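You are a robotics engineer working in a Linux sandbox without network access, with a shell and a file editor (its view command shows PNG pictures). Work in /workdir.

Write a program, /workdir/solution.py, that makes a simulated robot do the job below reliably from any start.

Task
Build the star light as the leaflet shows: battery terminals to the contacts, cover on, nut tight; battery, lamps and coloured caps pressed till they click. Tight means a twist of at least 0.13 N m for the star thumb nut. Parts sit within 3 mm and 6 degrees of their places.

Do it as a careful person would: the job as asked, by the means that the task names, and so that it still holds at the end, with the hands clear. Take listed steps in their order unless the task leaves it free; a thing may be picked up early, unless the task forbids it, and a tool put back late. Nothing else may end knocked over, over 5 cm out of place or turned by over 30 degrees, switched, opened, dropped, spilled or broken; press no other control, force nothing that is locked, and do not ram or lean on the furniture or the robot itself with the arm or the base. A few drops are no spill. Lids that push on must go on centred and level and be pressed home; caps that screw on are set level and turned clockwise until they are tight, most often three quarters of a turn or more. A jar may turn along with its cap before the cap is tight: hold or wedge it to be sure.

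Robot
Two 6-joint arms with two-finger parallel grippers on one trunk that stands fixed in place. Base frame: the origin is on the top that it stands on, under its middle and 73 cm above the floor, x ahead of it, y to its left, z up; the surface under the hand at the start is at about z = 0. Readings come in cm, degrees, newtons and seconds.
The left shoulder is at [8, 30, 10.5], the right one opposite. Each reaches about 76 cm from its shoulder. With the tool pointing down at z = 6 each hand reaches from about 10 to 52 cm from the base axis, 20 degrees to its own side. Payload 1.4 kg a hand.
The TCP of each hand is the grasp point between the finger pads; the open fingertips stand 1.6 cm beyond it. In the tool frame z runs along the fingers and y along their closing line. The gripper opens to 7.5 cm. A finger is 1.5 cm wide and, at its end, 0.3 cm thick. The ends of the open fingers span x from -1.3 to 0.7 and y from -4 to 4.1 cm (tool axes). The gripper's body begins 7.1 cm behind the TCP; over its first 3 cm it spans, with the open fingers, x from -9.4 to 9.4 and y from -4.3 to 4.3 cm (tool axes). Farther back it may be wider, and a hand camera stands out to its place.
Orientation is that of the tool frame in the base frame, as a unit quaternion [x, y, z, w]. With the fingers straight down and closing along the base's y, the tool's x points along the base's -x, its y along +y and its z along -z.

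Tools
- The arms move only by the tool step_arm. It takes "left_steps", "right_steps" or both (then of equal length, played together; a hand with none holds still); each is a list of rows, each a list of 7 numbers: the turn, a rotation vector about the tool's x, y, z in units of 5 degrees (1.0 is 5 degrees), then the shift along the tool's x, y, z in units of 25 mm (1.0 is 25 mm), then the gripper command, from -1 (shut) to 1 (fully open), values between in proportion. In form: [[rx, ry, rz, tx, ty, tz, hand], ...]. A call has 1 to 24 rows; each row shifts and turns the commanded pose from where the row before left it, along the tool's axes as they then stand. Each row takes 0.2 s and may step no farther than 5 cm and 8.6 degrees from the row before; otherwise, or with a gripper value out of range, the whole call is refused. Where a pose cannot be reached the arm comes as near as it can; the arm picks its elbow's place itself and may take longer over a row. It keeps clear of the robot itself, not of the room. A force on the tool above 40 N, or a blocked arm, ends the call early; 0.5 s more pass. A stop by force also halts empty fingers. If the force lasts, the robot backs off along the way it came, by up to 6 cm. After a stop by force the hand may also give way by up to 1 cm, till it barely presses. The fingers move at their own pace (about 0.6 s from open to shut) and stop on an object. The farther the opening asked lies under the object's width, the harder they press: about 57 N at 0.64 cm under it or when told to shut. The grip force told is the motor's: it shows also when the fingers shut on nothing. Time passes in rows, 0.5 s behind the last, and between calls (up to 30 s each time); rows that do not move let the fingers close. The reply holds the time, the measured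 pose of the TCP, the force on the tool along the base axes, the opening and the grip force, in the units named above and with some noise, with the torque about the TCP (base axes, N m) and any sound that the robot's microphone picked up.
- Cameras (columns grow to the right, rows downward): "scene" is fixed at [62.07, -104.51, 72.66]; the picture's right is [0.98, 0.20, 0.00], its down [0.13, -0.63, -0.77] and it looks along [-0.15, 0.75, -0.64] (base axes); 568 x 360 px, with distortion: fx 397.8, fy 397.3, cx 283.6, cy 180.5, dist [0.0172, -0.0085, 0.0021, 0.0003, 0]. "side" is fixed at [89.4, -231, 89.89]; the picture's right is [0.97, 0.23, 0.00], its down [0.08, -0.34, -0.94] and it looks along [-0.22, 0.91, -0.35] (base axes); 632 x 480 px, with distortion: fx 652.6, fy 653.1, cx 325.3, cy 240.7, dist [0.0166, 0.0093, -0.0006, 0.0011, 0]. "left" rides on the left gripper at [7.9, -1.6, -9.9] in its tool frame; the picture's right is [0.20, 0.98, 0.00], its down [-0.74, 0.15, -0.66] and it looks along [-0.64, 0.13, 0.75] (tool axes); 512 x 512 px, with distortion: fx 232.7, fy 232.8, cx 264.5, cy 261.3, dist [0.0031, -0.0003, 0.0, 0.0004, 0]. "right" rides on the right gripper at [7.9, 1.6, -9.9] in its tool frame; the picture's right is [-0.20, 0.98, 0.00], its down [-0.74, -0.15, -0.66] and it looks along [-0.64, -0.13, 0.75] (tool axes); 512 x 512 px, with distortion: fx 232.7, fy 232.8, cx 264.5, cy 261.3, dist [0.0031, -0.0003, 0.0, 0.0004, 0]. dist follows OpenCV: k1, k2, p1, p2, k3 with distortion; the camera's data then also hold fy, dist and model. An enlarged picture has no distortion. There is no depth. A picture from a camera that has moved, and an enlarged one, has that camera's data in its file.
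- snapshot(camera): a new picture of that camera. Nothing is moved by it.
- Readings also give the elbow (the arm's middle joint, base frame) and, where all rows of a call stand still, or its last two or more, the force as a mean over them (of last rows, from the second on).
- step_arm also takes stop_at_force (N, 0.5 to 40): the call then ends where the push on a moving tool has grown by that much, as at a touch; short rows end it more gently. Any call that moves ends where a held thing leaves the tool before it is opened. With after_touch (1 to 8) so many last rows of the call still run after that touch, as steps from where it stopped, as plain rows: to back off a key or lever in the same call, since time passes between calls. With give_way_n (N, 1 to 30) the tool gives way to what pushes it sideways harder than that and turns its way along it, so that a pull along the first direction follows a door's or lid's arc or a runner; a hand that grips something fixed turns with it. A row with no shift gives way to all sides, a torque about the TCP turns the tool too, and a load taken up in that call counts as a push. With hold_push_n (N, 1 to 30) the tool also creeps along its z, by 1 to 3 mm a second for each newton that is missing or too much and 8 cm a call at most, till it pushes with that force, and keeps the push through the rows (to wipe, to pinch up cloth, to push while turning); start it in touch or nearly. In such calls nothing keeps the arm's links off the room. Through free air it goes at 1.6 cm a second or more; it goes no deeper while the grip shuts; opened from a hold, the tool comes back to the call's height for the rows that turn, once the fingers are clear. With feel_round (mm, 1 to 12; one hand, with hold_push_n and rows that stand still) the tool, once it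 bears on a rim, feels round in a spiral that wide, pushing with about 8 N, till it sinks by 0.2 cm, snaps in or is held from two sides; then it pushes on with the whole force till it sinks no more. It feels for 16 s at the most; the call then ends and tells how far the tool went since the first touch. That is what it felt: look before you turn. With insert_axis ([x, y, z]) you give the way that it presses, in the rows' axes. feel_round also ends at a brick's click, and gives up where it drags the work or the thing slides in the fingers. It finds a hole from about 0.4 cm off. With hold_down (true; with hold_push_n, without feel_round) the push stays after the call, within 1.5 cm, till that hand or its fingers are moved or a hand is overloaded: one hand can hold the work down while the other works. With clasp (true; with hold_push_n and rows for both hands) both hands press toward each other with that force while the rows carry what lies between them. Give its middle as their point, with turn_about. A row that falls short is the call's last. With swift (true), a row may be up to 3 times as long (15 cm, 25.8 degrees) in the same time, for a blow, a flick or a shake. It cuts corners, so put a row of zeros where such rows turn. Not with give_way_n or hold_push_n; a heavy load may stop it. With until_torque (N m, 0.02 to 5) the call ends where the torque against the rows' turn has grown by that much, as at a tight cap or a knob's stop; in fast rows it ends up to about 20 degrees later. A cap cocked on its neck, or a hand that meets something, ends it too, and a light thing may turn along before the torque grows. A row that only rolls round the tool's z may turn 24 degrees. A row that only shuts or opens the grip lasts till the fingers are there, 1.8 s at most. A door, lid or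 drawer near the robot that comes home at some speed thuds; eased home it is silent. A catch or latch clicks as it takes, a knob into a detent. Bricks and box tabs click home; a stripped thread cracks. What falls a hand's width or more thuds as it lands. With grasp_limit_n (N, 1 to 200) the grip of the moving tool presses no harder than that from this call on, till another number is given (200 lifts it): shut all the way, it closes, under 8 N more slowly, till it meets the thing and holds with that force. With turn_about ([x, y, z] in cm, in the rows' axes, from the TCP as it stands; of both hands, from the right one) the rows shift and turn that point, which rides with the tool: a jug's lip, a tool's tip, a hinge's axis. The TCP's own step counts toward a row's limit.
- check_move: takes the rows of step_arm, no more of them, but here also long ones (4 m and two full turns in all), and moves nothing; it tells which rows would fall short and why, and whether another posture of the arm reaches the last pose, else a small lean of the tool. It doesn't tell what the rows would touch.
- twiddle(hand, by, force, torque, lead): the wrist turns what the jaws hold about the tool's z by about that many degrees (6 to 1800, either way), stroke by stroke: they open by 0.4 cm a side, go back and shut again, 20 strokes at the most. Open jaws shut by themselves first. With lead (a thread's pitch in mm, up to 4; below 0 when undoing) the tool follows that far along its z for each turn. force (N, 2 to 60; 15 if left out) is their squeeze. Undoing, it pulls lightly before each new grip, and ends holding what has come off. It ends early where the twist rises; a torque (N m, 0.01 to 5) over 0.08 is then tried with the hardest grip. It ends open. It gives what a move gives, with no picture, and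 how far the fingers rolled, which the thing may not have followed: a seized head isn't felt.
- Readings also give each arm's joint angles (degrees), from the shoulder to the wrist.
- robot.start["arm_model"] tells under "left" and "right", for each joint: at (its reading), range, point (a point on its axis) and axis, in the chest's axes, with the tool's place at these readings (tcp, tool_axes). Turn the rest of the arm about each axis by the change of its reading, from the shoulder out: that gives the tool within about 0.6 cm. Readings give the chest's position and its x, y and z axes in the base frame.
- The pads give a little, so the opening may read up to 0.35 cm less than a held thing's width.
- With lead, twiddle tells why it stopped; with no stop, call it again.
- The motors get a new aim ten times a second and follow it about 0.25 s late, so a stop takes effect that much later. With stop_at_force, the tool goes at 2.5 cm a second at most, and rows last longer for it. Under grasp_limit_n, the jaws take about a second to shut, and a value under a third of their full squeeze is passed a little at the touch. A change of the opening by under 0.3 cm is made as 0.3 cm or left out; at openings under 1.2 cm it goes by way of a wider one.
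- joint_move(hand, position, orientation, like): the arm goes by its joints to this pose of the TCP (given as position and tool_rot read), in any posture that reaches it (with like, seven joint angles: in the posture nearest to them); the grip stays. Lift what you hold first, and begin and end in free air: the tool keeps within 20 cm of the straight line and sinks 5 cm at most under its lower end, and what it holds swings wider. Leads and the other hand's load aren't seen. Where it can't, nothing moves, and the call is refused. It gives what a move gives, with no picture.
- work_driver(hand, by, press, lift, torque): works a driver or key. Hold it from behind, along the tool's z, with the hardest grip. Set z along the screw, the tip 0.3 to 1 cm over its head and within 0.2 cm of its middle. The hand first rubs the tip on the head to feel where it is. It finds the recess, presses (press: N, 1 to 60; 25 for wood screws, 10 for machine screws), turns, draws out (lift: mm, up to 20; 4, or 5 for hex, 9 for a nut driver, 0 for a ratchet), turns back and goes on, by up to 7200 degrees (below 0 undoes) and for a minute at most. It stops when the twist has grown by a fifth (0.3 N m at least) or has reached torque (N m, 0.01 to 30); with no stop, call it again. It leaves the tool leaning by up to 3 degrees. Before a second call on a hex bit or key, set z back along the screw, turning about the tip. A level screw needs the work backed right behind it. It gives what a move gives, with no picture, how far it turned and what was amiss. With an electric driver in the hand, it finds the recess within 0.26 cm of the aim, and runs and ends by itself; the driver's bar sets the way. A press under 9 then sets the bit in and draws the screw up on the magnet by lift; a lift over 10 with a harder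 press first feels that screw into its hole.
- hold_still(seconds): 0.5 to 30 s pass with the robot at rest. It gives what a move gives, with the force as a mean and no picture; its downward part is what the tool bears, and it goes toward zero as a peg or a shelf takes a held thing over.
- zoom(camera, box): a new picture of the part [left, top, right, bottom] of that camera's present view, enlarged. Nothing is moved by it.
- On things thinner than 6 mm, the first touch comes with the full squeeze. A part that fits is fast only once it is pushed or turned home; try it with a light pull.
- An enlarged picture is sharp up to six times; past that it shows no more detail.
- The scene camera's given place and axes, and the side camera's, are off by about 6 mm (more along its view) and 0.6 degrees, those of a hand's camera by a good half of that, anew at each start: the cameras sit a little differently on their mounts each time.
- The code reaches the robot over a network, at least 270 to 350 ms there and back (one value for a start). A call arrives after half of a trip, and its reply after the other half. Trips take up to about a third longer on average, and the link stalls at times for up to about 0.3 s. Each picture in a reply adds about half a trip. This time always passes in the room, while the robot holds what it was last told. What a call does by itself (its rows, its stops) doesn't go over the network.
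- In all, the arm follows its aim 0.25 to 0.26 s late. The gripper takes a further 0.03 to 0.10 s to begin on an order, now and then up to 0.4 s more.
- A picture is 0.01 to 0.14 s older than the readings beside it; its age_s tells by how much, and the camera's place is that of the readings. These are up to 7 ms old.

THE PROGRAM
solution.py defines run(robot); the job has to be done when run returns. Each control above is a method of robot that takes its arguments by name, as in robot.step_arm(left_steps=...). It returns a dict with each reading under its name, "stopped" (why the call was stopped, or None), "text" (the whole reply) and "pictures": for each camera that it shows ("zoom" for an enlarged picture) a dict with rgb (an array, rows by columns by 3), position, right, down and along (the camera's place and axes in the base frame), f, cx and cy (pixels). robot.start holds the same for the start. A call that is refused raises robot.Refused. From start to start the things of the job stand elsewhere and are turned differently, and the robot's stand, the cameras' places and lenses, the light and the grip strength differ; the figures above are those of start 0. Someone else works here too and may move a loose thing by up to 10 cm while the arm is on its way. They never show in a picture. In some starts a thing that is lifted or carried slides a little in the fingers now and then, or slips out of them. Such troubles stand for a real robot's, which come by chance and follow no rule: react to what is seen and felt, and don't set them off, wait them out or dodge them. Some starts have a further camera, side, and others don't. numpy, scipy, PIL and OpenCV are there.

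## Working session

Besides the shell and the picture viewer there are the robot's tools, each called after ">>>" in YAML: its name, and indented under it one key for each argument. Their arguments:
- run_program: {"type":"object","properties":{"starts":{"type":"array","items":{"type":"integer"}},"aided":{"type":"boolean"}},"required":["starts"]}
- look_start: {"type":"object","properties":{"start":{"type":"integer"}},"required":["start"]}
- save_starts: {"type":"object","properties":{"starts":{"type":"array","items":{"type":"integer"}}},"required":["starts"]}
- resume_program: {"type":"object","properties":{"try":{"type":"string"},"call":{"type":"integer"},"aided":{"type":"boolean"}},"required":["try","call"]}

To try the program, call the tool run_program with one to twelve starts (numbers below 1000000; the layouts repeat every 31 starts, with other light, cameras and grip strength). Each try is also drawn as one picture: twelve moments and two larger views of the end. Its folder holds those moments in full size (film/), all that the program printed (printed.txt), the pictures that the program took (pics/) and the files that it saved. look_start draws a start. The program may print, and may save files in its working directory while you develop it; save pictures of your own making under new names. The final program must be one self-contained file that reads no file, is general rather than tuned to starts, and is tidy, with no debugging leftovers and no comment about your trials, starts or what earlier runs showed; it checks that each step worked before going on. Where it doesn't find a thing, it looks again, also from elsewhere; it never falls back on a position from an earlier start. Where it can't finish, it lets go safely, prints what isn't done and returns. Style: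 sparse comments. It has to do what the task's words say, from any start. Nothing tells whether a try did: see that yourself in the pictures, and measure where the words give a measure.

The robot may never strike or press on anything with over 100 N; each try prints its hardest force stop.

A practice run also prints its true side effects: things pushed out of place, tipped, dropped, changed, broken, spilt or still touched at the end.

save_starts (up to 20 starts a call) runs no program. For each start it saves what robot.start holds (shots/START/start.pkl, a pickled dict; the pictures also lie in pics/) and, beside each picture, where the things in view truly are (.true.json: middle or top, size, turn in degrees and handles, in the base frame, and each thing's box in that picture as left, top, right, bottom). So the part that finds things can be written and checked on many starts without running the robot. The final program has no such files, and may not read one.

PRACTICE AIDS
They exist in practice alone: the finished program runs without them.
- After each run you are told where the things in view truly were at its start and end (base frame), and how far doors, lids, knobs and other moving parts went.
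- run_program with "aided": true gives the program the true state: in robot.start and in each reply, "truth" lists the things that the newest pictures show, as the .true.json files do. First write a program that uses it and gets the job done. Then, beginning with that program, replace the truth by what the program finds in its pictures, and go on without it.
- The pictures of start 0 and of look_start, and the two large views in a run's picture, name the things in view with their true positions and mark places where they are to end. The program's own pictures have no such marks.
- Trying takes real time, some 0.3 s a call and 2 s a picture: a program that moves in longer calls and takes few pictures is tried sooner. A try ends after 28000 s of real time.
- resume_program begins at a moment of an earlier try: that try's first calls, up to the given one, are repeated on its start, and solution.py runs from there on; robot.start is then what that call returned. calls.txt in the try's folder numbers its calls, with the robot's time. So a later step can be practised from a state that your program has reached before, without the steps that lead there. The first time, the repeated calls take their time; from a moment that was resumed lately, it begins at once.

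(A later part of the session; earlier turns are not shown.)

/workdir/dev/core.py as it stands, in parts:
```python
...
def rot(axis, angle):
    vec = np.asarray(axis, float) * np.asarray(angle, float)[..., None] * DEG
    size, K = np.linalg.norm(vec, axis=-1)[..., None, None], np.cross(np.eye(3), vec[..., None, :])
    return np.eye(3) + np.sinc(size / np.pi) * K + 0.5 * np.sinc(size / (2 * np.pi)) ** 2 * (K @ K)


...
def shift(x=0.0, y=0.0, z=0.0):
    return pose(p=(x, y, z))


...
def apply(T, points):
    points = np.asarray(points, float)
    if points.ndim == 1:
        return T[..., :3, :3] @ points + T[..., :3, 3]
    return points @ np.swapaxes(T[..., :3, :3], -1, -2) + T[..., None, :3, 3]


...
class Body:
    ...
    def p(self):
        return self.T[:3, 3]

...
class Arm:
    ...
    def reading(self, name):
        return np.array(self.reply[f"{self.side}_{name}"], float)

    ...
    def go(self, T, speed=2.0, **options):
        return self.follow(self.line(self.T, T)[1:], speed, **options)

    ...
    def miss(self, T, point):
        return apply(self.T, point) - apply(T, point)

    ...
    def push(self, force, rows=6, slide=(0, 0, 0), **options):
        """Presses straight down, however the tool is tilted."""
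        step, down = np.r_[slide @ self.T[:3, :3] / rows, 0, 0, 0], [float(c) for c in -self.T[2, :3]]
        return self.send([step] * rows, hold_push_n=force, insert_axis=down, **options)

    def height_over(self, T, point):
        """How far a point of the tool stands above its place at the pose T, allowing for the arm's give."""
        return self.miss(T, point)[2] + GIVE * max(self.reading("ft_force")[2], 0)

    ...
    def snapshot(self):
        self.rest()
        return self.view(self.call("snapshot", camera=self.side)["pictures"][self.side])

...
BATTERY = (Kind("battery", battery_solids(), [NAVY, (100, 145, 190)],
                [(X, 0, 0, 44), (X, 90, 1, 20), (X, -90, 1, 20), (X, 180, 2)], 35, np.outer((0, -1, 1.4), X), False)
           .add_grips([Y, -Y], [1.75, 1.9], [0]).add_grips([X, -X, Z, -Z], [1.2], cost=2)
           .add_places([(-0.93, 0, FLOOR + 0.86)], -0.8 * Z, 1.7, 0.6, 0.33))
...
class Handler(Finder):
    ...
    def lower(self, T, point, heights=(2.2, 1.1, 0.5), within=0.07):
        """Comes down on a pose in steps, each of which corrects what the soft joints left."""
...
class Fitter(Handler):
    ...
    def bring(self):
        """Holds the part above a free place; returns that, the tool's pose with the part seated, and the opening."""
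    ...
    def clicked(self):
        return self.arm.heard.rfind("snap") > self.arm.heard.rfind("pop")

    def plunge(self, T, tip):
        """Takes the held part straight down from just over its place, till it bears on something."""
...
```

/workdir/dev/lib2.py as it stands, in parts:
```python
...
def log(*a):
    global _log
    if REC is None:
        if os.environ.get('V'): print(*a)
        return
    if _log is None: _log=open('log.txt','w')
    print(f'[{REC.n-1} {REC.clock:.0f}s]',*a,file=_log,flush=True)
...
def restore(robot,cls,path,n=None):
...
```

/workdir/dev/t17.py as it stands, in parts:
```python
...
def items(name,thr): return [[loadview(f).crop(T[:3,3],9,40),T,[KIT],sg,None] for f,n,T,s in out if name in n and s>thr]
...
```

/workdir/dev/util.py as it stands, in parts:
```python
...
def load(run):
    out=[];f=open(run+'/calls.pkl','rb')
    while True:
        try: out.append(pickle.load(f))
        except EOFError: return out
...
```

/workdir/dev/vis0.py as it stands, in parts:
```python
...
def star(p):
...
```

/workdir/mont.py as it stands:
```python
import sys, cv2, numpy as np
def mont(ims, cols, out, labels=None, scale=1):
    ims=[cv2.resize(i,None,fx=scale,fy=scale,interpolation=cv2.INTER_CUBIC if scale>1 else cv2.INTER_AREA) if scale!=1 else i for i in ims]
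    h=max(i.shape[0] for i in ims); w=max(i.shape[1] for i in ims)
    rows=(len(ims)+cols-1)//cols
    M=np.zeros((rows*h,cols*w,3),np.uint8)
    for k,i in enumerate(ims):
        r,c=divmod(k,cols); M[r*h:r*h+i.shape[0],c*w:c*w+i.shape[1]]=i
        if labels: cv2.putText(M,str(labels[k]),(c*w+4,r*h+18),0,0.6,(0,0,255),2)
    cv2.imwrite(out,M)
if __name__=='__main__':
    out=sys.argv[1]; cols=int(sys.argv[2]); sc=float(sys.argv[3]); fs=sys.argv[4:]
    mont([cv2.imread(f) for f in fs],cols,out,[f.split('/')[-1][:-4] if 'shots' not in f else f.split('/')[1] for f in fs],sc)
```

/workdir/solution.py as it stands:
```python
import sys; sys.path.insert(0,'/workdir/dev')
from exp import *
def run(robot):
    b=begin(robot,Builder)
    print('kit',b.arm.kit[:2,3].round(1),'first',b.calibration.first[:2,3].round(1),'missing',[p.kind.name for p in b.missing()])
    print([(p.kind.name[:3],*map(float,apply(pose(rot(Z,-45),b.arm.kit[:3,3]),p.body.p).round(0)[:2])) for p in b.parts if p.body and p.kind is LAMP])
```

```bash
cd /workdir; ./L 039_start48 "" 200 | grep -v "lower\|  dip \|CHECKP\|fingers\|felt\|dipped" | sed -n 76,100p; python3 mont.py m.png 3 1.0 runs/039_start48/d0085_hand.jpg runs/039_start48/d0087_sight.jpg runs/039_start48/d0127_hand.jpg  $(ls runs/039_start51/d0*_sits.jpg | head -1) $(ls runs/039_start44/d0*_sits.jpg | head -2)
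```

```text
[181 346s] dip [0.07 0.09 0. ] 0.03
[182 347s] dip [-0.03 0.01 -0. ] 0.06
[184 351s] sunk [-0.12 -0.02 0.24] 0.38 [-0.4 0.2 5.3]
[186 353s] dip [-0.11 -0.13 0. ] 0.19
[187 355s] dip [ 0.01 -0.01 0. ] 0.22
[189 359s] sunk [-0.14 -0.11 0.23] 0.45 [ 1.4 -0.4 8.1]
[191 361s] dip [ 0.02 -0.13 -0. ] 0.16
[192 363s] dip [-0.03 -0.1 -0. ] 0.18
[193 364s] dip [-0.05 -0.06 -0. ] 0.18
[194 366s] dip [-0.03 0.04 0. ] 0.25
[195 367s] dip [ 0.01 0.01 -0. ] 0.26
[196 369s] STOP step_arm stopped in row 5 (right hand): the force on the tool changed by as much as was asked; the commanded pose now lies on the row's line, as far along as the tool got
[197 371s] sunk [0.03 0.03 0.58] 0.65 [-4.6 -0.2 2.8]
[199 373s] dip [-0.07 -0.17 0. ] 0.37
[200 375s] dip [-0.04 -0.06 -0. ] 0.33
[201 376s] dip [ 0.03 0.03 -0. ] 0.47
[203 380s] sunk [-0.02 0.04 0.19] 0.38 [ 1.7 -1.1 6.9]
[205 383s] dip [-0.08 -0.02 -0. ] 0.18
[206 384s] dip [-0.06 0. -0. ] 0.18
[207 385s] dip [ 0.04 -0.02 0. ] 0.22
[208 386s] dip [ 0.04 -0.02 0. ] 0.23
[209 388s] dip [-0.03 0.03 0. ] 0.25
[211 392s] sunk [-0.1 0.04 0.22] 0.37 [0.6 0.3 5.5]
[212 394s] press 10 [-0.86 -0.01 4.88] [2.3 0.3 9.8] 2.51
[213 396s] SOUND heard snap
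```

View /workdir/m.png

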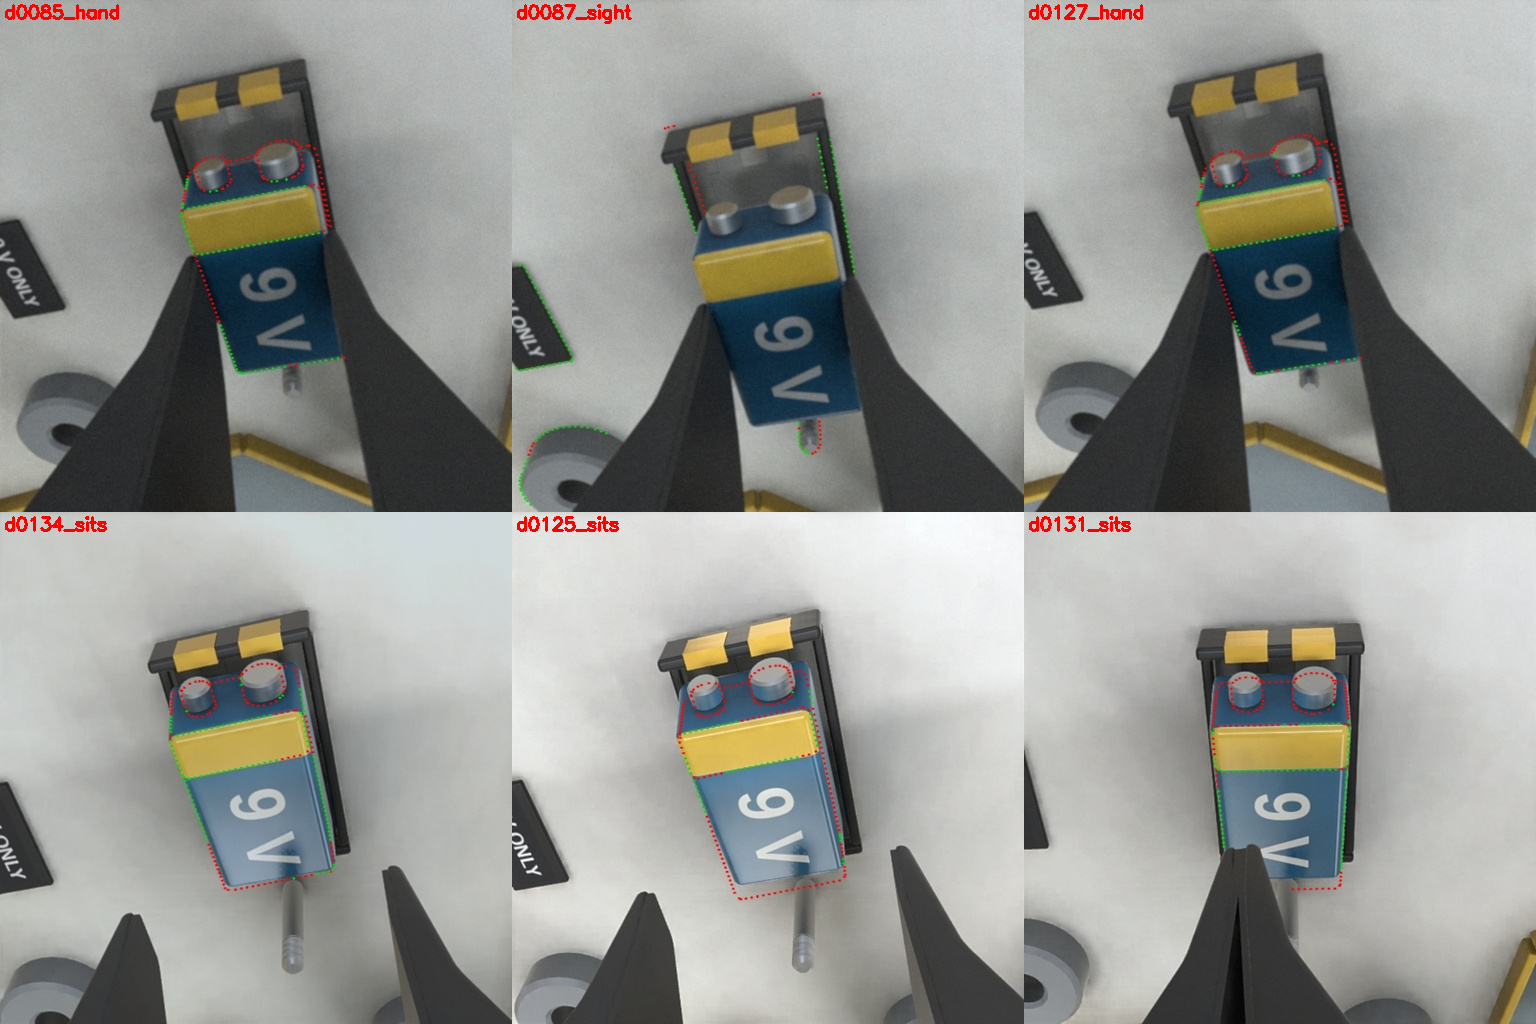

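```bash
cd /workdir; cat > dev/t74.py <<'EOF'
import glob,re,sys,os
for run in sorted(glob.glob('/workdir/runs/0*')):
    if int(run.split('/')[-1][:3])<int(sys.argv[1]) or not os.path.exists(run+'/log.txt'): continue
    out=[];on=False
    for l in open(run+'/log.txt'):
        l=re.sub(r'\s+',' ',l.split('] ',1)[-1]).replace('[ ','[').strip()
        if l.startswith('bring battery'): on=True;out.append('\n    ')
        elif l.startswith('bring') or 'CHOOSE cover' in l: on=False
        if not on: continue
        if l.startswith('in hand'): m=re.findall(r'-?\d+\.\d*',l);out.append(f"hand {m[0]} x{m[2]} y{m[3]} v{m[4]} p{m[6]} z{m[-1]};")
        if l.startswith('or '): m=re.findall(r'-?\d+\.\d*',l);out.append(f"(or {m[0]} v{m[4]})")
        if l.startswith('sight') and 'H' not in ''.join(out[-3:]): m=re.findall(r'-?\d+\.\d*',l);out.append(f"sz{m[3]}")
        if l.startswith('sunk'): out.append('H'+l.split('] ')[1].split()[0])
        if l.startswith('press '): out.append('P'+l.split()[1])
        if 'SOUND' in l: out.append(l.split()[-1].upper())
        if l.startswith('sits'): m=re.findall(r'-?\d+\.\d*',l);out.append(f"sits p{m[6]} r{m[5]}")
        if l.startswith('TROUBLE'): out.append('!'+l[20:])
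    if out: print(run[14:],' '.join(out))
EOF
python3 dev/t74.py 26
```

```text
030_start1 
     hand 0.6 x-0.07 y0.02 v0.09 p1. z2.52; (or 0.7 v0.31) sz-0.16 H0.12 P10 SNAP P17 sz-0.11 sits p0.38 r0.08
030_start10 
     hand 0.53 x-0.2 y-0.04 v0.01 p-0.47 z2.58; (or 0.57 v-0.08) sz-0.18 H0.07 P10 P17 SNAP P24 POP SNAP sz-0.14 sits p-0.78 r0.58
030_start14 
     hand 0.6 x-0.02 y0.02 v0.05 p-0.1 z2.52; sz-0.14 H0.04 SNAP P10 sits p0.51 r-2.66
030_start15 
     hand 0.63 x-0.11 y-0. v0.11 p0.31 z2.52; sz-0.12 H-0.01 P10 P17 P24 P30 P30 !did not go in SNAP 
     hand 0.47 x0.06 y-0.01 v0.03 p-0.12 z2.52; (or 0.53 v0.32) ! not seen 
     hand 0.48 x-0. y-0. v0.02 p-0.2 z2.52; (or 0.52 v0.23) ! not seen POP !did not get down to the battery !did not get down to the battery !did not get down to the battery !has moved !did not get down to the battery
030_start21 
     hand 0.64 x-0.11 y0.02 v0.04 p0.2 z2.53; sz-0.09 H0.04 P10 SNAP P17 sz-0.02 sits p0.66 r-1.76
030_start4 
     hand 0.55 x-0.07 y0.04 v0.09 p0.6 z2.53; (or 0.66 v0.37) sz-0.17 H1.08 H0.97 H0.12 SNAP P10 sits p-0.44 r0.12
033_start10 
     hand 0.63 x0. y0.01 v-0.06 p0.06 z1.57; sz-0.18 H0.9 H0.79 H0.72 H0.01 P10 P17 SNAP P24 sz-0.11 sits p0.46 r-1.45
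033_start15 
     hand 0.65 x0.08 y0. v0.11 p0.12 z1.79; sz-0.16 SNAP H-0.06 sits p0.18 r-0.03
033_start17 
     hand 0.61 x0.04 y0.08 v0.1 p1.44 z1.73; sz-0.07 H0.29 P10 SNAP P17 sz-0.08 sits p0.64 r-1.5
033_start2 
     hand 0.69 x0.08 y0.02 v0.01 p0.06 z1.76; sz-0.13 H0.08 P10 SNAP P17 sz-0.03 sits p0.47 r-1.63
033_start26 
     hand 0.64 x-0.02 y-0.01 v-0.01 p-0.88 z1.66; sz-0.2 H0.45 H0.11 P10 SNAP P17 sz-0.12 sits p-0.17 r0.32
033_start29 
     hand 0.6 x-0.05 y0.03 v0.07 p1.1 z1.64; (or 0.63 v0.31) sz-0.18 H0.3 P10 SNAP P17 sz-0.1 sits p0.94 r-0.95
039_start38 
     hand 0.6 x-0.02 y0.05 v0.06 p0.39 z1.8; sz-0.18 H0.26 P10 SNAP P17 sz-0.12 sits p0.69 r-1.65
039_start44 
     !slipped out 
     hand 0.64 x0.02 y-0.04 v-0.08 p0.18 z1.57; sz-0.13 H0.52 H0.47 H0.5 H0.47 H0.49 H0.47 P10 P17 P24 sz-0.08 sits p7.08 r-2.47 !is not home sz-0.1 sits p9.28 r0.05 P10 P17 P24 P30 P30 !did not click 
     hand 0.63 x0.14 y-0.06 v-0.07 p0.76 z1.71; sz-0.14 H0.45 H0.4 H0.38 H0.21 P10 P17 P24 sz-0.09 sits p6.85 r-2.54 !is not home sz-0.08 sits p7.44 r0.55 P10 P17 P24 P30 P30 sz-0.1 sits p15.07 r0.08 !does not sit right 
     hand 0.63 x-0.03 y-0.07 v-0.05 p0.15 z1.61; sz-0.12 H-0.1 P10 SNAP P17 sz-0.07 sits p0.49 r-3.
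039_start46 
     hand 0.6 x0.05 y0.01 v0.11 p0.74 z1.9; (or 0.75 v0.35) sz-0.17 H0.08 P10 SNAP P17 sz-0.1 sits p0.09 r0.01
039_start47 
     hand 0.57 x0.03 y0.01 v0.05 p0.01 z1.77; (or 0.59 v0.16) sz-0.13 H0.11 SNAP P10 sits p-0.1 r0.4
039_start48 
     hand 0.53 x-0.02 y0.1 v0.1 p2.53 z1.54; (or 0.6 v0.54) sz-0.19 H0.43 H0.57 H0.49 H0.48 H0.48 H0.64 !did not go in 
     hand 0.54 x-0. y0.02 v-0.01 p-1.61 z1.53; (or 0.6 v0.36) sz-0.17 H0.44 H0.42 H0.43 H0.46 H0.47 H0.67 !did not go in 
     hand 0.53 x-0. y0. v0.01 p-0.38 z1.53; (or 0.58 v0.37) sz-0.16 H0.42 H0.38 H0.45 H0.65 H0.38 H0.37 P10 SNAP P17 sz-0.16 sits p1.15 r-2.04
039_start51 
     hand 0.64 x0.27 y-0.03 v0.03 p-0.28 z1.97; sz-0.1 H0.69 H0.66 H0.6 H0.59 H0.56 H0.43 P10 P17 P24 sz-0.11 sits p12.65 r-1.86 !does not sit right 
     hand 0.63 x-0.24 y-0.1 v-0.08 p0.09 z1.58; sz-0.13 H-0.14 P10 SNAP P17 sz-0.05 sits p0.48 r-3.13
039_start58 
     hand 0.62 x-0.06 y0.03 v0.04 p-0.02 z1.64; sz-0.11 SNAP H-0.04 sits p0.63 r-3.22
```

```bash
cd /workdir; for r in 51 44 48; do ./L 039_start$r "" 150 | grep "CHECKP\|bring battery\|closed" | head -8; echo; done; grep -n "feel_round" -r runs/0[12]*/solution.py | head -10; python3 - <<'EOF'
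import sys; sys.path.insert(0,'/workdir/dev')
from util import *
import glob
for r in sorted(glob.glob('/workdir/runs/0[12]*')):
    try: c=load(r)
    except Exception: continue
    for x in c:
        if x[2].get('feel_round') and 2.4<x[3].get('right_grip_width',0)<2.7:
            t=x[3]['text'];print(r[14:],x[0],x[2]['feel_round'],x[3].get('stopped'),x[3].get('heard'),{k:v for k,v in x[3].items() if 'felt' in k or 'feel' in k or 'sank' in k})
EOF
```

```text
[52 123s] CHECKPOINT surveyed
[62 149s] closed 2.5 2.61 31.8 [-0.06 0.06 -0.15]
[69 165s] CHECKPOINT []
[79 183s] closed 2.5 2.61 31.5 [ 0.09 -0.01 0.03]
[80 185s] CHECKPOINT []
[80 185s] bring battery [0.41] [ 0.01 0. -1. ]
[149 288s] closed 2.53 2.61 32.3 [-0.1 0.11 0.06]
[150 290s] CHECKPOINT []

[41 98s] CHECKPOINT surveyed
[57 138s] closed 2.55 2.61 31.8 [-0.05 0.08 -0.07]
[58 139s] CHECKPOINT []
[58 139s] bring battery [0.42] [-0. -0. -1.]
[67 156s] CHECKPOINT []
[76 179s] closed 2.51 2.61 31.5 [-0.05 0.03 -0.13]
[77 181s] CHECKPOINT []
[77 181s] bring battery [0.05] [ 0.01 -0. -1. ]

[45 121s] CHECKPOINT surveyed
[62 161s] closed 4.74 4.78 34.0 [-0.12 0.04 -0.11]
[70 182s] CHECKPOINT []
[80 199s] closed 2.51 2.61 33.8 [ 0.05 -0.01 -0.28]
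[81 201s] CHECKPOINT []
[81 201s] bring battery [0.18] [-0.01 -0. -1. ]
[123 265s] bring battery [0.04] [ 0.03 -0. -1. ]
[165 326s] bring battery [0.04] [ 0.01 -0. -1. ]

runs/015_start7/solution.py:8:    arm.send(np.zeros((3,6)),hold_push_n=8,feel_round=3);show(b,'feel',T,pt);tx(b);truth(b,'nut','case')
runs/018_start7/solution.py:22:            arm.send(np.zeros((3,6)),hold_push_n=[0,10,28][n],insert_axis=down,feel_round=3);show(b,f'feel',T,pt);tx(b)
runs/025_start1/solution.py:7:    a.push(8,3,feel_round=7);tr('felt7');log(a.reply['text'][-400:])
022_start1 59 2.5 None None {}
022_start1 60 4 None None {}
022_start1 72 2.5 None None {}
022_start1 73 4 None None {}
022_start10 58 2.5 None None {}
025_start1 62 7 None None {}
```

```bash
cd /workdir; cat > dev/x_batt.py <<'EOF'
from exp import *
def tr(b,tag,T,tip):
    r=b.robot.snapshot(camera='right');t=r.get('truth')
    if isinstance(t,dict): t=sum((v for v in t.values() if isinstance(v,list)),[])
    g=lambda n:[x for x in t if n in x['name']][0]
    s,x=g('light case'),g('block battery');a=b.arm
    rel=rot(Z,-s['yaw'])@(np.array(x['centre'])-s['centre'])+(0,1.5,0)
    log(f"{tag:8s} H {a.height_over(T,tip):.2f} miss",a.miss(T,tip)[:2],'F',a.reading('ft_force'),'| true',rel[:2],x['centre'][2],'tilt',x['tilt'],'yaw',x['yaw']-s['yaw'],x['foot_top_z'],'star',s['centre'][:2],s['yaw'],a.heard)
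def trial(b,offs):
    a=b.arm;p=b.held
    for off in offs:
        place,T,opening=b.bring();tip=apply(p.in_hand,BATTERY.tip);a.heard=''
        log('=== off',off);back,side=b.star.T[:3,0],b.star.T[:3,1]
        T0=T;T=shift(*(np.r_[off,0]+0.3*back))@T
        b.lower(T,tip,(1.35,1.0),9);b.plunge(T,tip);tr(b,'set on',T0,tip)
        for n,slide in (('back',-0.6*back),('left',0.25*side),('right',-0.5*side),('mid',0.25*side)):
            if b.clicked(): break
            a.push(5,6,slide);tr(b,n,T0,tip)
        if b.clicked(): return
        a.go(shift(z=1.7)@T0)
EOF
cat > solution.py <<'EOF'
import sys; sys.path.insert(0,'/workdir/dev')
from x_batt import *
def run(robot):
    b=restore(robot,Builder,'/workdir/runs/039_start51/cp80.pkl')
    trial(b,[(0,0),(0,.25),(0,-.25),(.2,0),(-.1,.15)])
EOF
grep -n "^8[0-2] \|^7[89] " runs/039_start51/calls.txt; python3 - <<'EOF'
import sys; sys.path.insert(0,'/workdir/dev')
from util import *
c=load('/workdir/runs/039_start51');print([(x[0],x[1],x[3].get('clock')) for x in c[78:83]])
EOF
```

```text
78:78 181.6 s step_arm
79:79 183.3 s step_arm
80:80 185.0 s step_arm
81:81 190.2 s step_arm
82:82 191.5 s step_arm
[(78, 'step_arm', 181.6), (79, 'step_arm', 183.3), (80, 'step_arm', 185.0), (81, 'step_arm', 190.2), (82, 'step_arm', 191.5)]
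```

```bash
cd /workdir; cat solution.py; echo ----; cat dev/x_batt.py; echo ----; cat src/k_fit.py
```

```text
import sys; sys.path.insert(0,'/workdir/dev')
from x_batt import *
def run(robot):
    b=restore(robot,Builder,'/workdir/runs/039_start51/cp80.pkl')
    trial(b,[(0,0),(0,.25),(0,-.25),(.2,0),(-.1,.15)])
----
from exp import *
def tr(b,tag,T,tip):
    r=b.robot.snapshot(camera='right');t=r.get('truth')
    if isinstance(t,dict): t=sum((v for v in t.values() if isinstance(v,list)),[])
    g=lambda n:[x for x in t if n in x['name']][0]
    s,x=g('light case'),g('block battery');a=b.arm
    rel=rot(Z,-s['yaw'])@(np.array(x['centre'])-s['centre'])+(0,1.5,0)
    log(f"{tag:8s} H {a.height_over(T,tip):.2f} miss",a.miss(T,tip)[:2],'F',a.reading('ft_force'),'| true',rel[:2],x['centre'][2],'tilt',x['tilt'],'yaw',x['yaw']-s['yaw'],x['foot_top_z'],'star',s['centre'][:2],s['yaw'],a.heard)
def trial(b,offs):
    a=b.arm;p=b.held
    for off in offs:
        place,T,opening=b.bring();tip=apply(p.in_hand,BATTERY.tip);a.heard=''
        log('=== off',off);back,side=b.star.T[:3,0],b.star.T[:3,1]
        T0=T;T=shift(*(np.r_[off,0]+0.3*back))@T
        b.lower(T,tip,(1.35,1.0),9);b.plunge(T,tip);tr(b,'set on',T0,tip)
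        for n,slide in (('back',-0.6*back),('left',0.25*side),('right',-0.5*side),('mid',0.25*side)):
            if b.clicked(): break
            a.push(5,6,slide);tr(b,n,T0,tip)
        if b.clicked(): return
        a.go(shift(z=1.7)@T0)
----
# ------------------------------------------------------------ fitting parts

# The nut is turned in strokes from this roll of the wrist. The torque read includes the wrist's own friction.
FIRST_ROLL, STROKE, TIGHT = -100, 205, 0.28
PECKS = (0, 0), (0, 0.12), (0, -0.12), (-0.12, 0.06), (0.12, -0.06)


def unwound(q):
    return np.abs(q[:, 5] - FIRST_ROLL) / 10


class Fitter(Handler):
    """Brings parts to their places on the star and makes them fast."""

    def move_star(self, T):
        T = pose(rot(Z, heading(T[:3, 0])), (*T[:2, 3], 0))
        for part in self.parts:
            if part.place is not None:
                part.put(T @ inv(self.star.T) @ part.body.T)
        self.star = STAR.at(T)
        self.lay_ground()

    def sight(self, place):
        """Where a place lies as seen from here, and a close picture of it. The star may have slid on its board."""
        arm, whole = self.arm, self.arm.snapshot()
        load = [self.held.kind.shape.at(arm.T @ self.held.in_hand)] if self.held else []
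        others = self.scenery()[1:] + load
        fit = Fit(self.star, [whole], others, [0.4, 0.4, 0.1, 0.3, 0.3, 1.5], reaches=(12, 6, 4), step=4)
        if fit.support < 0.5:
            fit = Fit(self.star, [whole], others, [2, 2, 0.1, 0.3, 0.3, 10], reaches=(60, 40, 24, 12, 6, 4), step=4)
        if fit.support < 0.45:
            raise Trouble("the star was not seen")
        self.move_star(fit.T)
        point = apply(self.star.T, place[:3, 3])
        close = arm.zoom(point, 11)
        fit = Fit(STAR.at(fit.T), [whole, close.crop(point, 12, 35)], self.scenery()[1:] + load,
                  [0.15, 0.15, 0.1, 0.4, 0.4, 0.4], pose(p=point), (5, 4, 3), step=4)
        log('sight', round(fit.support, 2), fit.count, untwist(fit.T)); dump(close, 'sight', [STAR.at(fit.T)], self.scenery()[1:] + load)  #DBG
        return fit.T @ place, close

    def awkwardness(self, place, space):
        """How hard a socket is to reach with a lamp that was taken up lying, and so is held slantwise."""
        slantwise = self.final_grips(LAMP) & (np.abs(LAMP.grips[:, 2, 0] - 0.7) < 0.1)
        return np.minimum(self.grips_at(LAMP, self.goal(place), space, slantwise).cost[slantwise], 12).mean()

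    def choose_place(self):
        """The free place for the held part and the way to hold it there; a lamp held upright takes a hard one."""
        kind, space, options = self.held.kind, self.space(), []
        for place, slack in itertools.product(self.free_places(kind), (0, 0.3) if kind.is_round else (0,)):
            grip = self.holding_at(shift(z=slack) @ self.goal(place), space, unwound if kind is NUT else None)
            cost = grip.cost + 10 * slack - (0.6 * self.awkwardness(place, space) if kind is LAMP else 0)
            options.append((cost, place, grip._replace(T=shift(z=-slack) @ inv(SHORT) @ grip.T)))
        log('bring', kind.name, np.array([o[0] for o in options]), min(options, key=lambda o: o[0])[2].T[:3, 2])  #DBG
        return min(options, key=lambda option: option[0])[1:]

    def bring(self):
        """Holds the part above a free place; returns that, the tool's pose with the part seated, and the opening."""
        arm, part = self.arm, self.held
        kind = part.kind
        for _ in range(4):
            place, grip = self.choose_place()
            if not np.isfinite(grip.cost):
                return None
            T, before = grip.T, part.in_hand
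            if norm(untwist(inv(self.above(T, kind.hover)) @ arm.T) / (1.5, 1.5, 1.5, 12, 12, 12)) > 1:
                self.travel(self.above(T, kind.hover + 0.8))
            arm.aim(self.above(T, kind.hover), before[:3, 3])
            self.look_in_hand()
            if norm((part.in_hand - before)[:3, 3]) < 0.5 and angle_between(before[:3, 2], part.in_hand[:3, 2]) < 6:
                break
        P = inv(self.star.T @ place) @ T @ before
        P = self.sight(place)[0] @ P
        if kind.is_round:
            held = T[:3, :3] @ part.in_hand[:3, :3]
            P = pose(swing(held[:, 2], P[:3, 2]) @ held, P[:3, 3])
        return place, P @ inv(part.in_hand), grip.opening

    def clicked(self):
        return self.arm.heard.rfind("snap") > self.arm.heard.rfind("pop")

    def plunge(self, T, tip):
        """Takes the held part straight down from just over its place, till it bears on something."""
        arm, entry = self.arm, self.held.kind.entry
        if not arm.dip(shift(z=entry) @ T, tip, 0.5, stop_at_force=8):
            height = entry - 0.5
            while height > 0.3 and arm.height_over(T, tip) < height + 0.4:
                log('  sink', round(height, 1), arm.miss(T, tip), round(arm.height_over(T, tip), 2), arm.reading('ft_force'))  #DBG
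                height -= 0.35
                if arm.aim(shift(z=height) @ T, tip, stop_at_force=8):
                    break
        log('  dipped', arm.miss(T, tip), round(arm.height_over(T, tip), 2), arm.reading('ft_force'))  #DBG
        if arm.height_over(T, tip) < entry + 0.9:
            arm.push(5)
        log('  sunk', arm.miss(T, tip), round(arm.height_over(T, tip), 2), arm.reading('ft_force'))  #DBG

    def sink(self, T):
        """Lowers the held part into its place. On a rim a round part feels its way in; the battery is set on anew."""
        arm, kind = self.arm, self.held.kind
        tip, arm.heard = apply(self.held.in_hand, kind.tip), ""
        if not self.lower(T, tip, np.linspace(kind.hover, kind.entry + 0.4, int(kind.hover - kind.entry) + 2)[1:], 9):
            return False
        self.plunge(T, tip)
        for again in {BATTERY: PECKS, LAMP: (3.5,)}.get(kind, (2.5, 4)):
            if not kind.inside < arm.height_over(T, tip) < kind.entry + 0.9 or self.clicked() or arm.width < EMPTY:
                break
            if kind is BATTERY:
                arm.aim(shift(*again, kind.entry + 0.5) @ T, tip)
                self.plunge(shift(*again) @ T, tip)
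            elif not arm.push(8, 3, feel_round=again) and kind is LAMP:
                return self.clicked()
            log('  felt', arm.miss(T, tip), round(arm.height_over(T, tip), 2), arm.reading('ft_force'))  #DBG
        self.check_grip()
        return arm.height_over(T, tip) < kind.inside + 0.15 or self.clicked()

    def press(self, forces=(10, 17, 24, 30, 30)):
        """Presses ever harder till the part clicks."""
        for force in forces:
            if self.clicked() or self.arm.push(force):
                break
            log('  press', force, self.arm.T[:3, 3], self.arm.reading('ft_force'), self.arm.width)  #DBG
        self.arm.push(2, 3)
        return self.clicked()

    def check_seat(self, part):
        """Looks whether a part is in its place; returns that place as seen from here."""
        goal, view = self.sight(part.place)
        kind, others = part.kind, self.scenery(part)
        views = [view.crop(goal[:3, 3], 2 * kind.radius + 4, 45 / kind.radius ** 0.7)]
        fit = rated(Fit(kind.shape.at(goal), views, others, [0.2, 0.2, 0.2, 3, 3, 3], reaches=(16, 8, 4, 3), step=4),
                    kind, views, others)
        off = untwist(inv(goal) @ fit.T)
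        log('sits', kind.name, round(fit.merit, 2), round(fit.support, 2), off); dump(view, 'sits', [kind.shape.at(fit.T)], others)  #DBG
        if fit.merit < 0.25 or norm(off[:2]) > 0.4 or norm(off[3:5]) > 10:
            part.place = None
            self.confirm(part)
            raise Trouble(f"the {kind.name} does not sit right")
        return goal

    def leave(self, part, opening, home):
        """Lets go of a part in its place and checks it."""
        self.let_go(opening)
        self.check_seat(part)
        if not home and not (part.kind is BATTERY and self.clicked()):
            raise Trouble(f"the {part.kind.name} is not home")
        part.fitted = True

    def fit(self):
        """Puts the held part in its place; tells whether that could be tried in this grip."""
        part = self.held
        part.tries += 1
        if part.tries > (1 if part.kind is LAMP else 3) or not (brought := self.bring()):
            return False
        kind, (place, T, opening) = part.kind, brought
        if not self.sink(T):
            raise Trouble(f"the {kind.name} did not go in")
        part.place = place
        part.put(self.star.T @ place)
        if kind is NUT:
            self.leave(part, 4, self.tighten(part))
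        elif kind is COVER or self.clicked():
            self.leave(part, opening, True)
        elif kind is BATTERY:
            self.leave(part, opening, self.press((10, 17, 24)))
        elif kind is LAMP and T[2, 2] < -0.94:
            self.leave(part, opening, self.press())
        else:
            self.let_go(opening)
        return True

    def make_fast(self, part):
        """Finishes a part that stands loose in its place."""
        if part.kind is NUT:
            self.take_hold(part, NUT.squeeze, unwound)
            self.leave(part, 4, self.tighten(part))
        elif part.kind is LAMP and part.failures % 3 != 1:
            opening, space = self.take_hold(part, 35), self.space()
            hardest = max((self.awkwardness(place, space) for place in self.free_places(LAMP)), default=0)
            if not self.clicked() and hardest > self.awkwardness(part.place, space) + 3:
                part.place = part.body = None
                self.lift(4)
            else:
                self.leave(part, opening, self.press())
        else:
            self.press_with_tips(part)

    def take_hold(self, part, squeeze, dislike=None):
        """Grips from above a part that stands in its place; returns the opening that there is room for."""
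        arm, kind, P = self.arm, part.kind, self.star.T @ part.place
        upright = self.final_grips(kind) & (kind.grips[:, 2, 2] < -0.95)
        choice = self.grips_at(kind, P, self.space(part), upright, dislike)
        grip = choice.best(kind.grip_costs - 10 * choice.T[:, 2, 2] ** 2 - 3 * choice.T[:, 2, 3])[1]
        if not np.isfinite(grip.cost):
            raise Trouble(f"no grip on the {kind.name}")
        arm.opening = grip.opening
        self.travel(self.above(grip.T, 4))
        seen = shift(z=0.2) @ self.check_seat(part)
        self.grasp(part, grip._replace(T=part.body.T @ inv(P) @ grip.T), seen @ inv(part.body.T), squeeze)
        return grip.opening

    def press_with_tips(self, part):
        arm, kind = self.arm, part.kind
        leans = np.array([np.eye(3)] + [rot(axis, angle) for axis in (X, Y) for angle in (12, -12)])
        turns = (rot(Z, np.arange(0, 10 if kind.is_round else 360, 10))[:, None] @ leans).reshape(-1, 3, 3)
        touches = pose(turns @ rot(X, 180), kind.shape.points[:, 2].max() * Z) @ pose(p=-TIPS)
        choice = Choice(arm, self.space(part), kind.tools(self.goal(part.place), touches), np.zeros(len(touches)))
        touch = choice.best(-30 * choice.T[:, 2, 2] ** 2)[1]
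        if not np.isfinite(touch.cost):
            raise Trouble(f"no way to press the {kind.name}")
        T, arm.opening = inv(self.goal(part.place)) @ touch.T, 0
        self.travel(self.above(touch.T, 2.5))
        T = self.check_seat(part) @ T
        self.lower(T, TIPS, (1.3, 0.5))
        home = self.press()
        log('  pressed', arm.miss(T, TIPS))  #DBG
        if not home and part.failures % 3 == 2:
            part.place = None
            raise Trouble(f"the {kind.name} did not click")
        self.leave(part, 0, home)

    def stroke(self, T, axis):
        """Turns the gripped nut clockwise; the push keeps the star from turning along. Tells if it is tight."""
        arm, angles = self.arm, np.linspace(0, STROKE, 42)
        arm.push(6, 4)
        T = shift(z=arm.miss(T, PADS)[2]) @ T
        path = arm.joints(pose(p=axis) @ pose(rot(Z, -angles)) @ pose(p=-axis) @ T, True)
        stopped = arm.follow(path[1:], until_torque=0.18, hold_push_n=6)
        log('  stroke', arm.miss(T, PADS), arm.reading('torque'), arm.width, arm.q[5])  #DBG
        for _ in range(8 if stopped and arm.width > EMPTY else 0):
            arm.send([(0, 0, 0, 0, 0, 3)] + [(0,) * 6] * 2, hold_push_n=6)
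            log('  twist', arm.reading('torque'), arm.width, arm.q[5])  #DBG
            if arm.reading("torque")[2] > TIGHT:
                return True
        return False

    def tighten(self, nut):
        arm = self.arm
        R = self.holding_at(self.goal(nut.place), self.space(), unwound).T[:3, :3]
        R = rot(Z, heading(R[:, 0])) @ rot(X, 180)
        for _ in range(20):
            T = arm.T
            if self.stroke(T, apply(T, nut.in_hand[:3, 3])):
                return True
            arm.set_opening(4)
            self.held, nut.in_hand = None, shift(*nut.in_hand[:2, 3], 1.25)
            T = pose(R, nut.body.p) @ inv(nut.in_hand)
            T[2, 3] = nut.place[2, 3] + 1.25
            angles = np.linspace((heading(R[:, 0]) - heading(arm.T[:3, 0])) % 360, 0, 42)
            arm.follow(arm.joints(pose(p=nut.body.p) @ pose(rot(Z, -angles)) @ pose(p=-nut.body.p) @ T, True))
            T = pose(R, self.sight(nut.place)[0][:3, 3]) @ inv(nut.in_hand)
            arm.aim(T, PADS)
            log('  regrip', arm.miss(T, PADS))  #DBG
            arm.set_opening(0, grasp_limit_n=NUT.squeeze)
            if arm.width < 1.8:
                raise Trouble("the nut was not gripped")
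            self.held = nut
        return False
```

>>> resume_program:
  try: "039_start51"
  call: 80
  aided: true

```text
start 51: the program ran to its end; ended at 333 s after 115 calls; force stops 0; side effects: desk bag was pushed out of place; wk battery is still touched; picture: runs/041_start51/film.png
truly, at the start (base frame, cm): star battery cover middle [21.1, -2.7, 2.1], turned -69.0 degrees; block battery middle [21.3, 9.9, 1.5], turned -57.0 degrees; star thumb nut middle [19.9, -12.8, 1.6], turned -132.0 degrees; push-in lamp middle [14.4, -10.2, 1.7], turned -61.0 degrees; red lamp cap middle [64.4, -28.8, 2.8], turned 166.0 degrees; push-in lamp middle [26.6, 10.4, 1.7], turned -55.0 degrees; green lamp cap middle [75.0, -45.9, 1.9], turned 48.0 degrees; push-in lamp middle [29.9, -4.4, 1.7], turned 28.0 degrees; yellow lamp cap middle [72.9, -32.6, 2.8], turned -81.0 degrees; push-in lamp middle [6.4, 0.1, 0.8], turned 156.0 degrees; blue lamp cap middle [56.5, -43.3, 2.8], turned -61.0 degrees; push-in lamp middle [17.6, -7.4, 1.7], turned -22.0 degrees; pink lamp cap middle [48.5, -42.3, 2.8], turned 161.0 degrees; kraft party bag middle [43.9, 21.7, 5.9]; star light case middle [43.6, -17.2, 3.3], turned -45.0 degrees; star light kit board middle [43.3, -17.5, 1.1], turned -45.0 degrees
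truly, at the end (base frame, cm): star battery cover middle [21.1, -2.7, 2.1], turned -69.0 degrees; block battery middle [41.7, -17.5, 4.6], turned -46.0 degrees; star thumb nut middle [19.9, -12.8, 1.6], turned -132.0 degrees; push-in lamp middle [14.4, -10.2, 1.7], turned -61.0 degrees; red lamp cap middle [64.4, -28.8, 2.8], turned 166.0 degrees; push-in lamp middle [26.6, 10.4, 1.7], turned -55.0 degrees; green lamp cap middle [75.0, -45.9, 1.9], turned 48.0 degrees; push-in lamp middle [29.9, -4.3, 1.7], turned 28.0 degrees; yellow lamp cap middle [72.9, -32.6, 2.8], turned -81.0 degrees; push-in lamp middle [6.4, 0.1, 0.8], turned 156.0 degrees; blue lamp cap middle [56.5, -43.2, 2.8], turned -61.0 degrees; push-in lamp middle [17.6, -7.4, 1.7], turned -22.0 degrees; pink lamp cap middle [48.5, -42.3, 2.8], turned 161.0 degrees; star light case middle [43.5, -17.2, 3.3], turned -45.0 degrees; star light kit board middle [43.3, -17.4, 1.1], turned -45.0 degrees; kraft party bag middle [32.8, 29.0, 5.9]
truly, parts that move: car drawer slides from 0 (shut) to 375 (open) mm: 0 at the start, 0 to 0 on the way, 0 at the end
```

```bash
cd /workdir; ./L 041_start51 "" 220 | grep -v "lower\|  dip \|CHECKP\|fingers" | head -80; grep -n "BATTERY" src/f_parts.py src/b_models.py | head -20
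```

```text
src/f_parts.py:94:BATTERY = (Kind("battery", battery_solids(), [NAVY, (100, 145, 190)],
```

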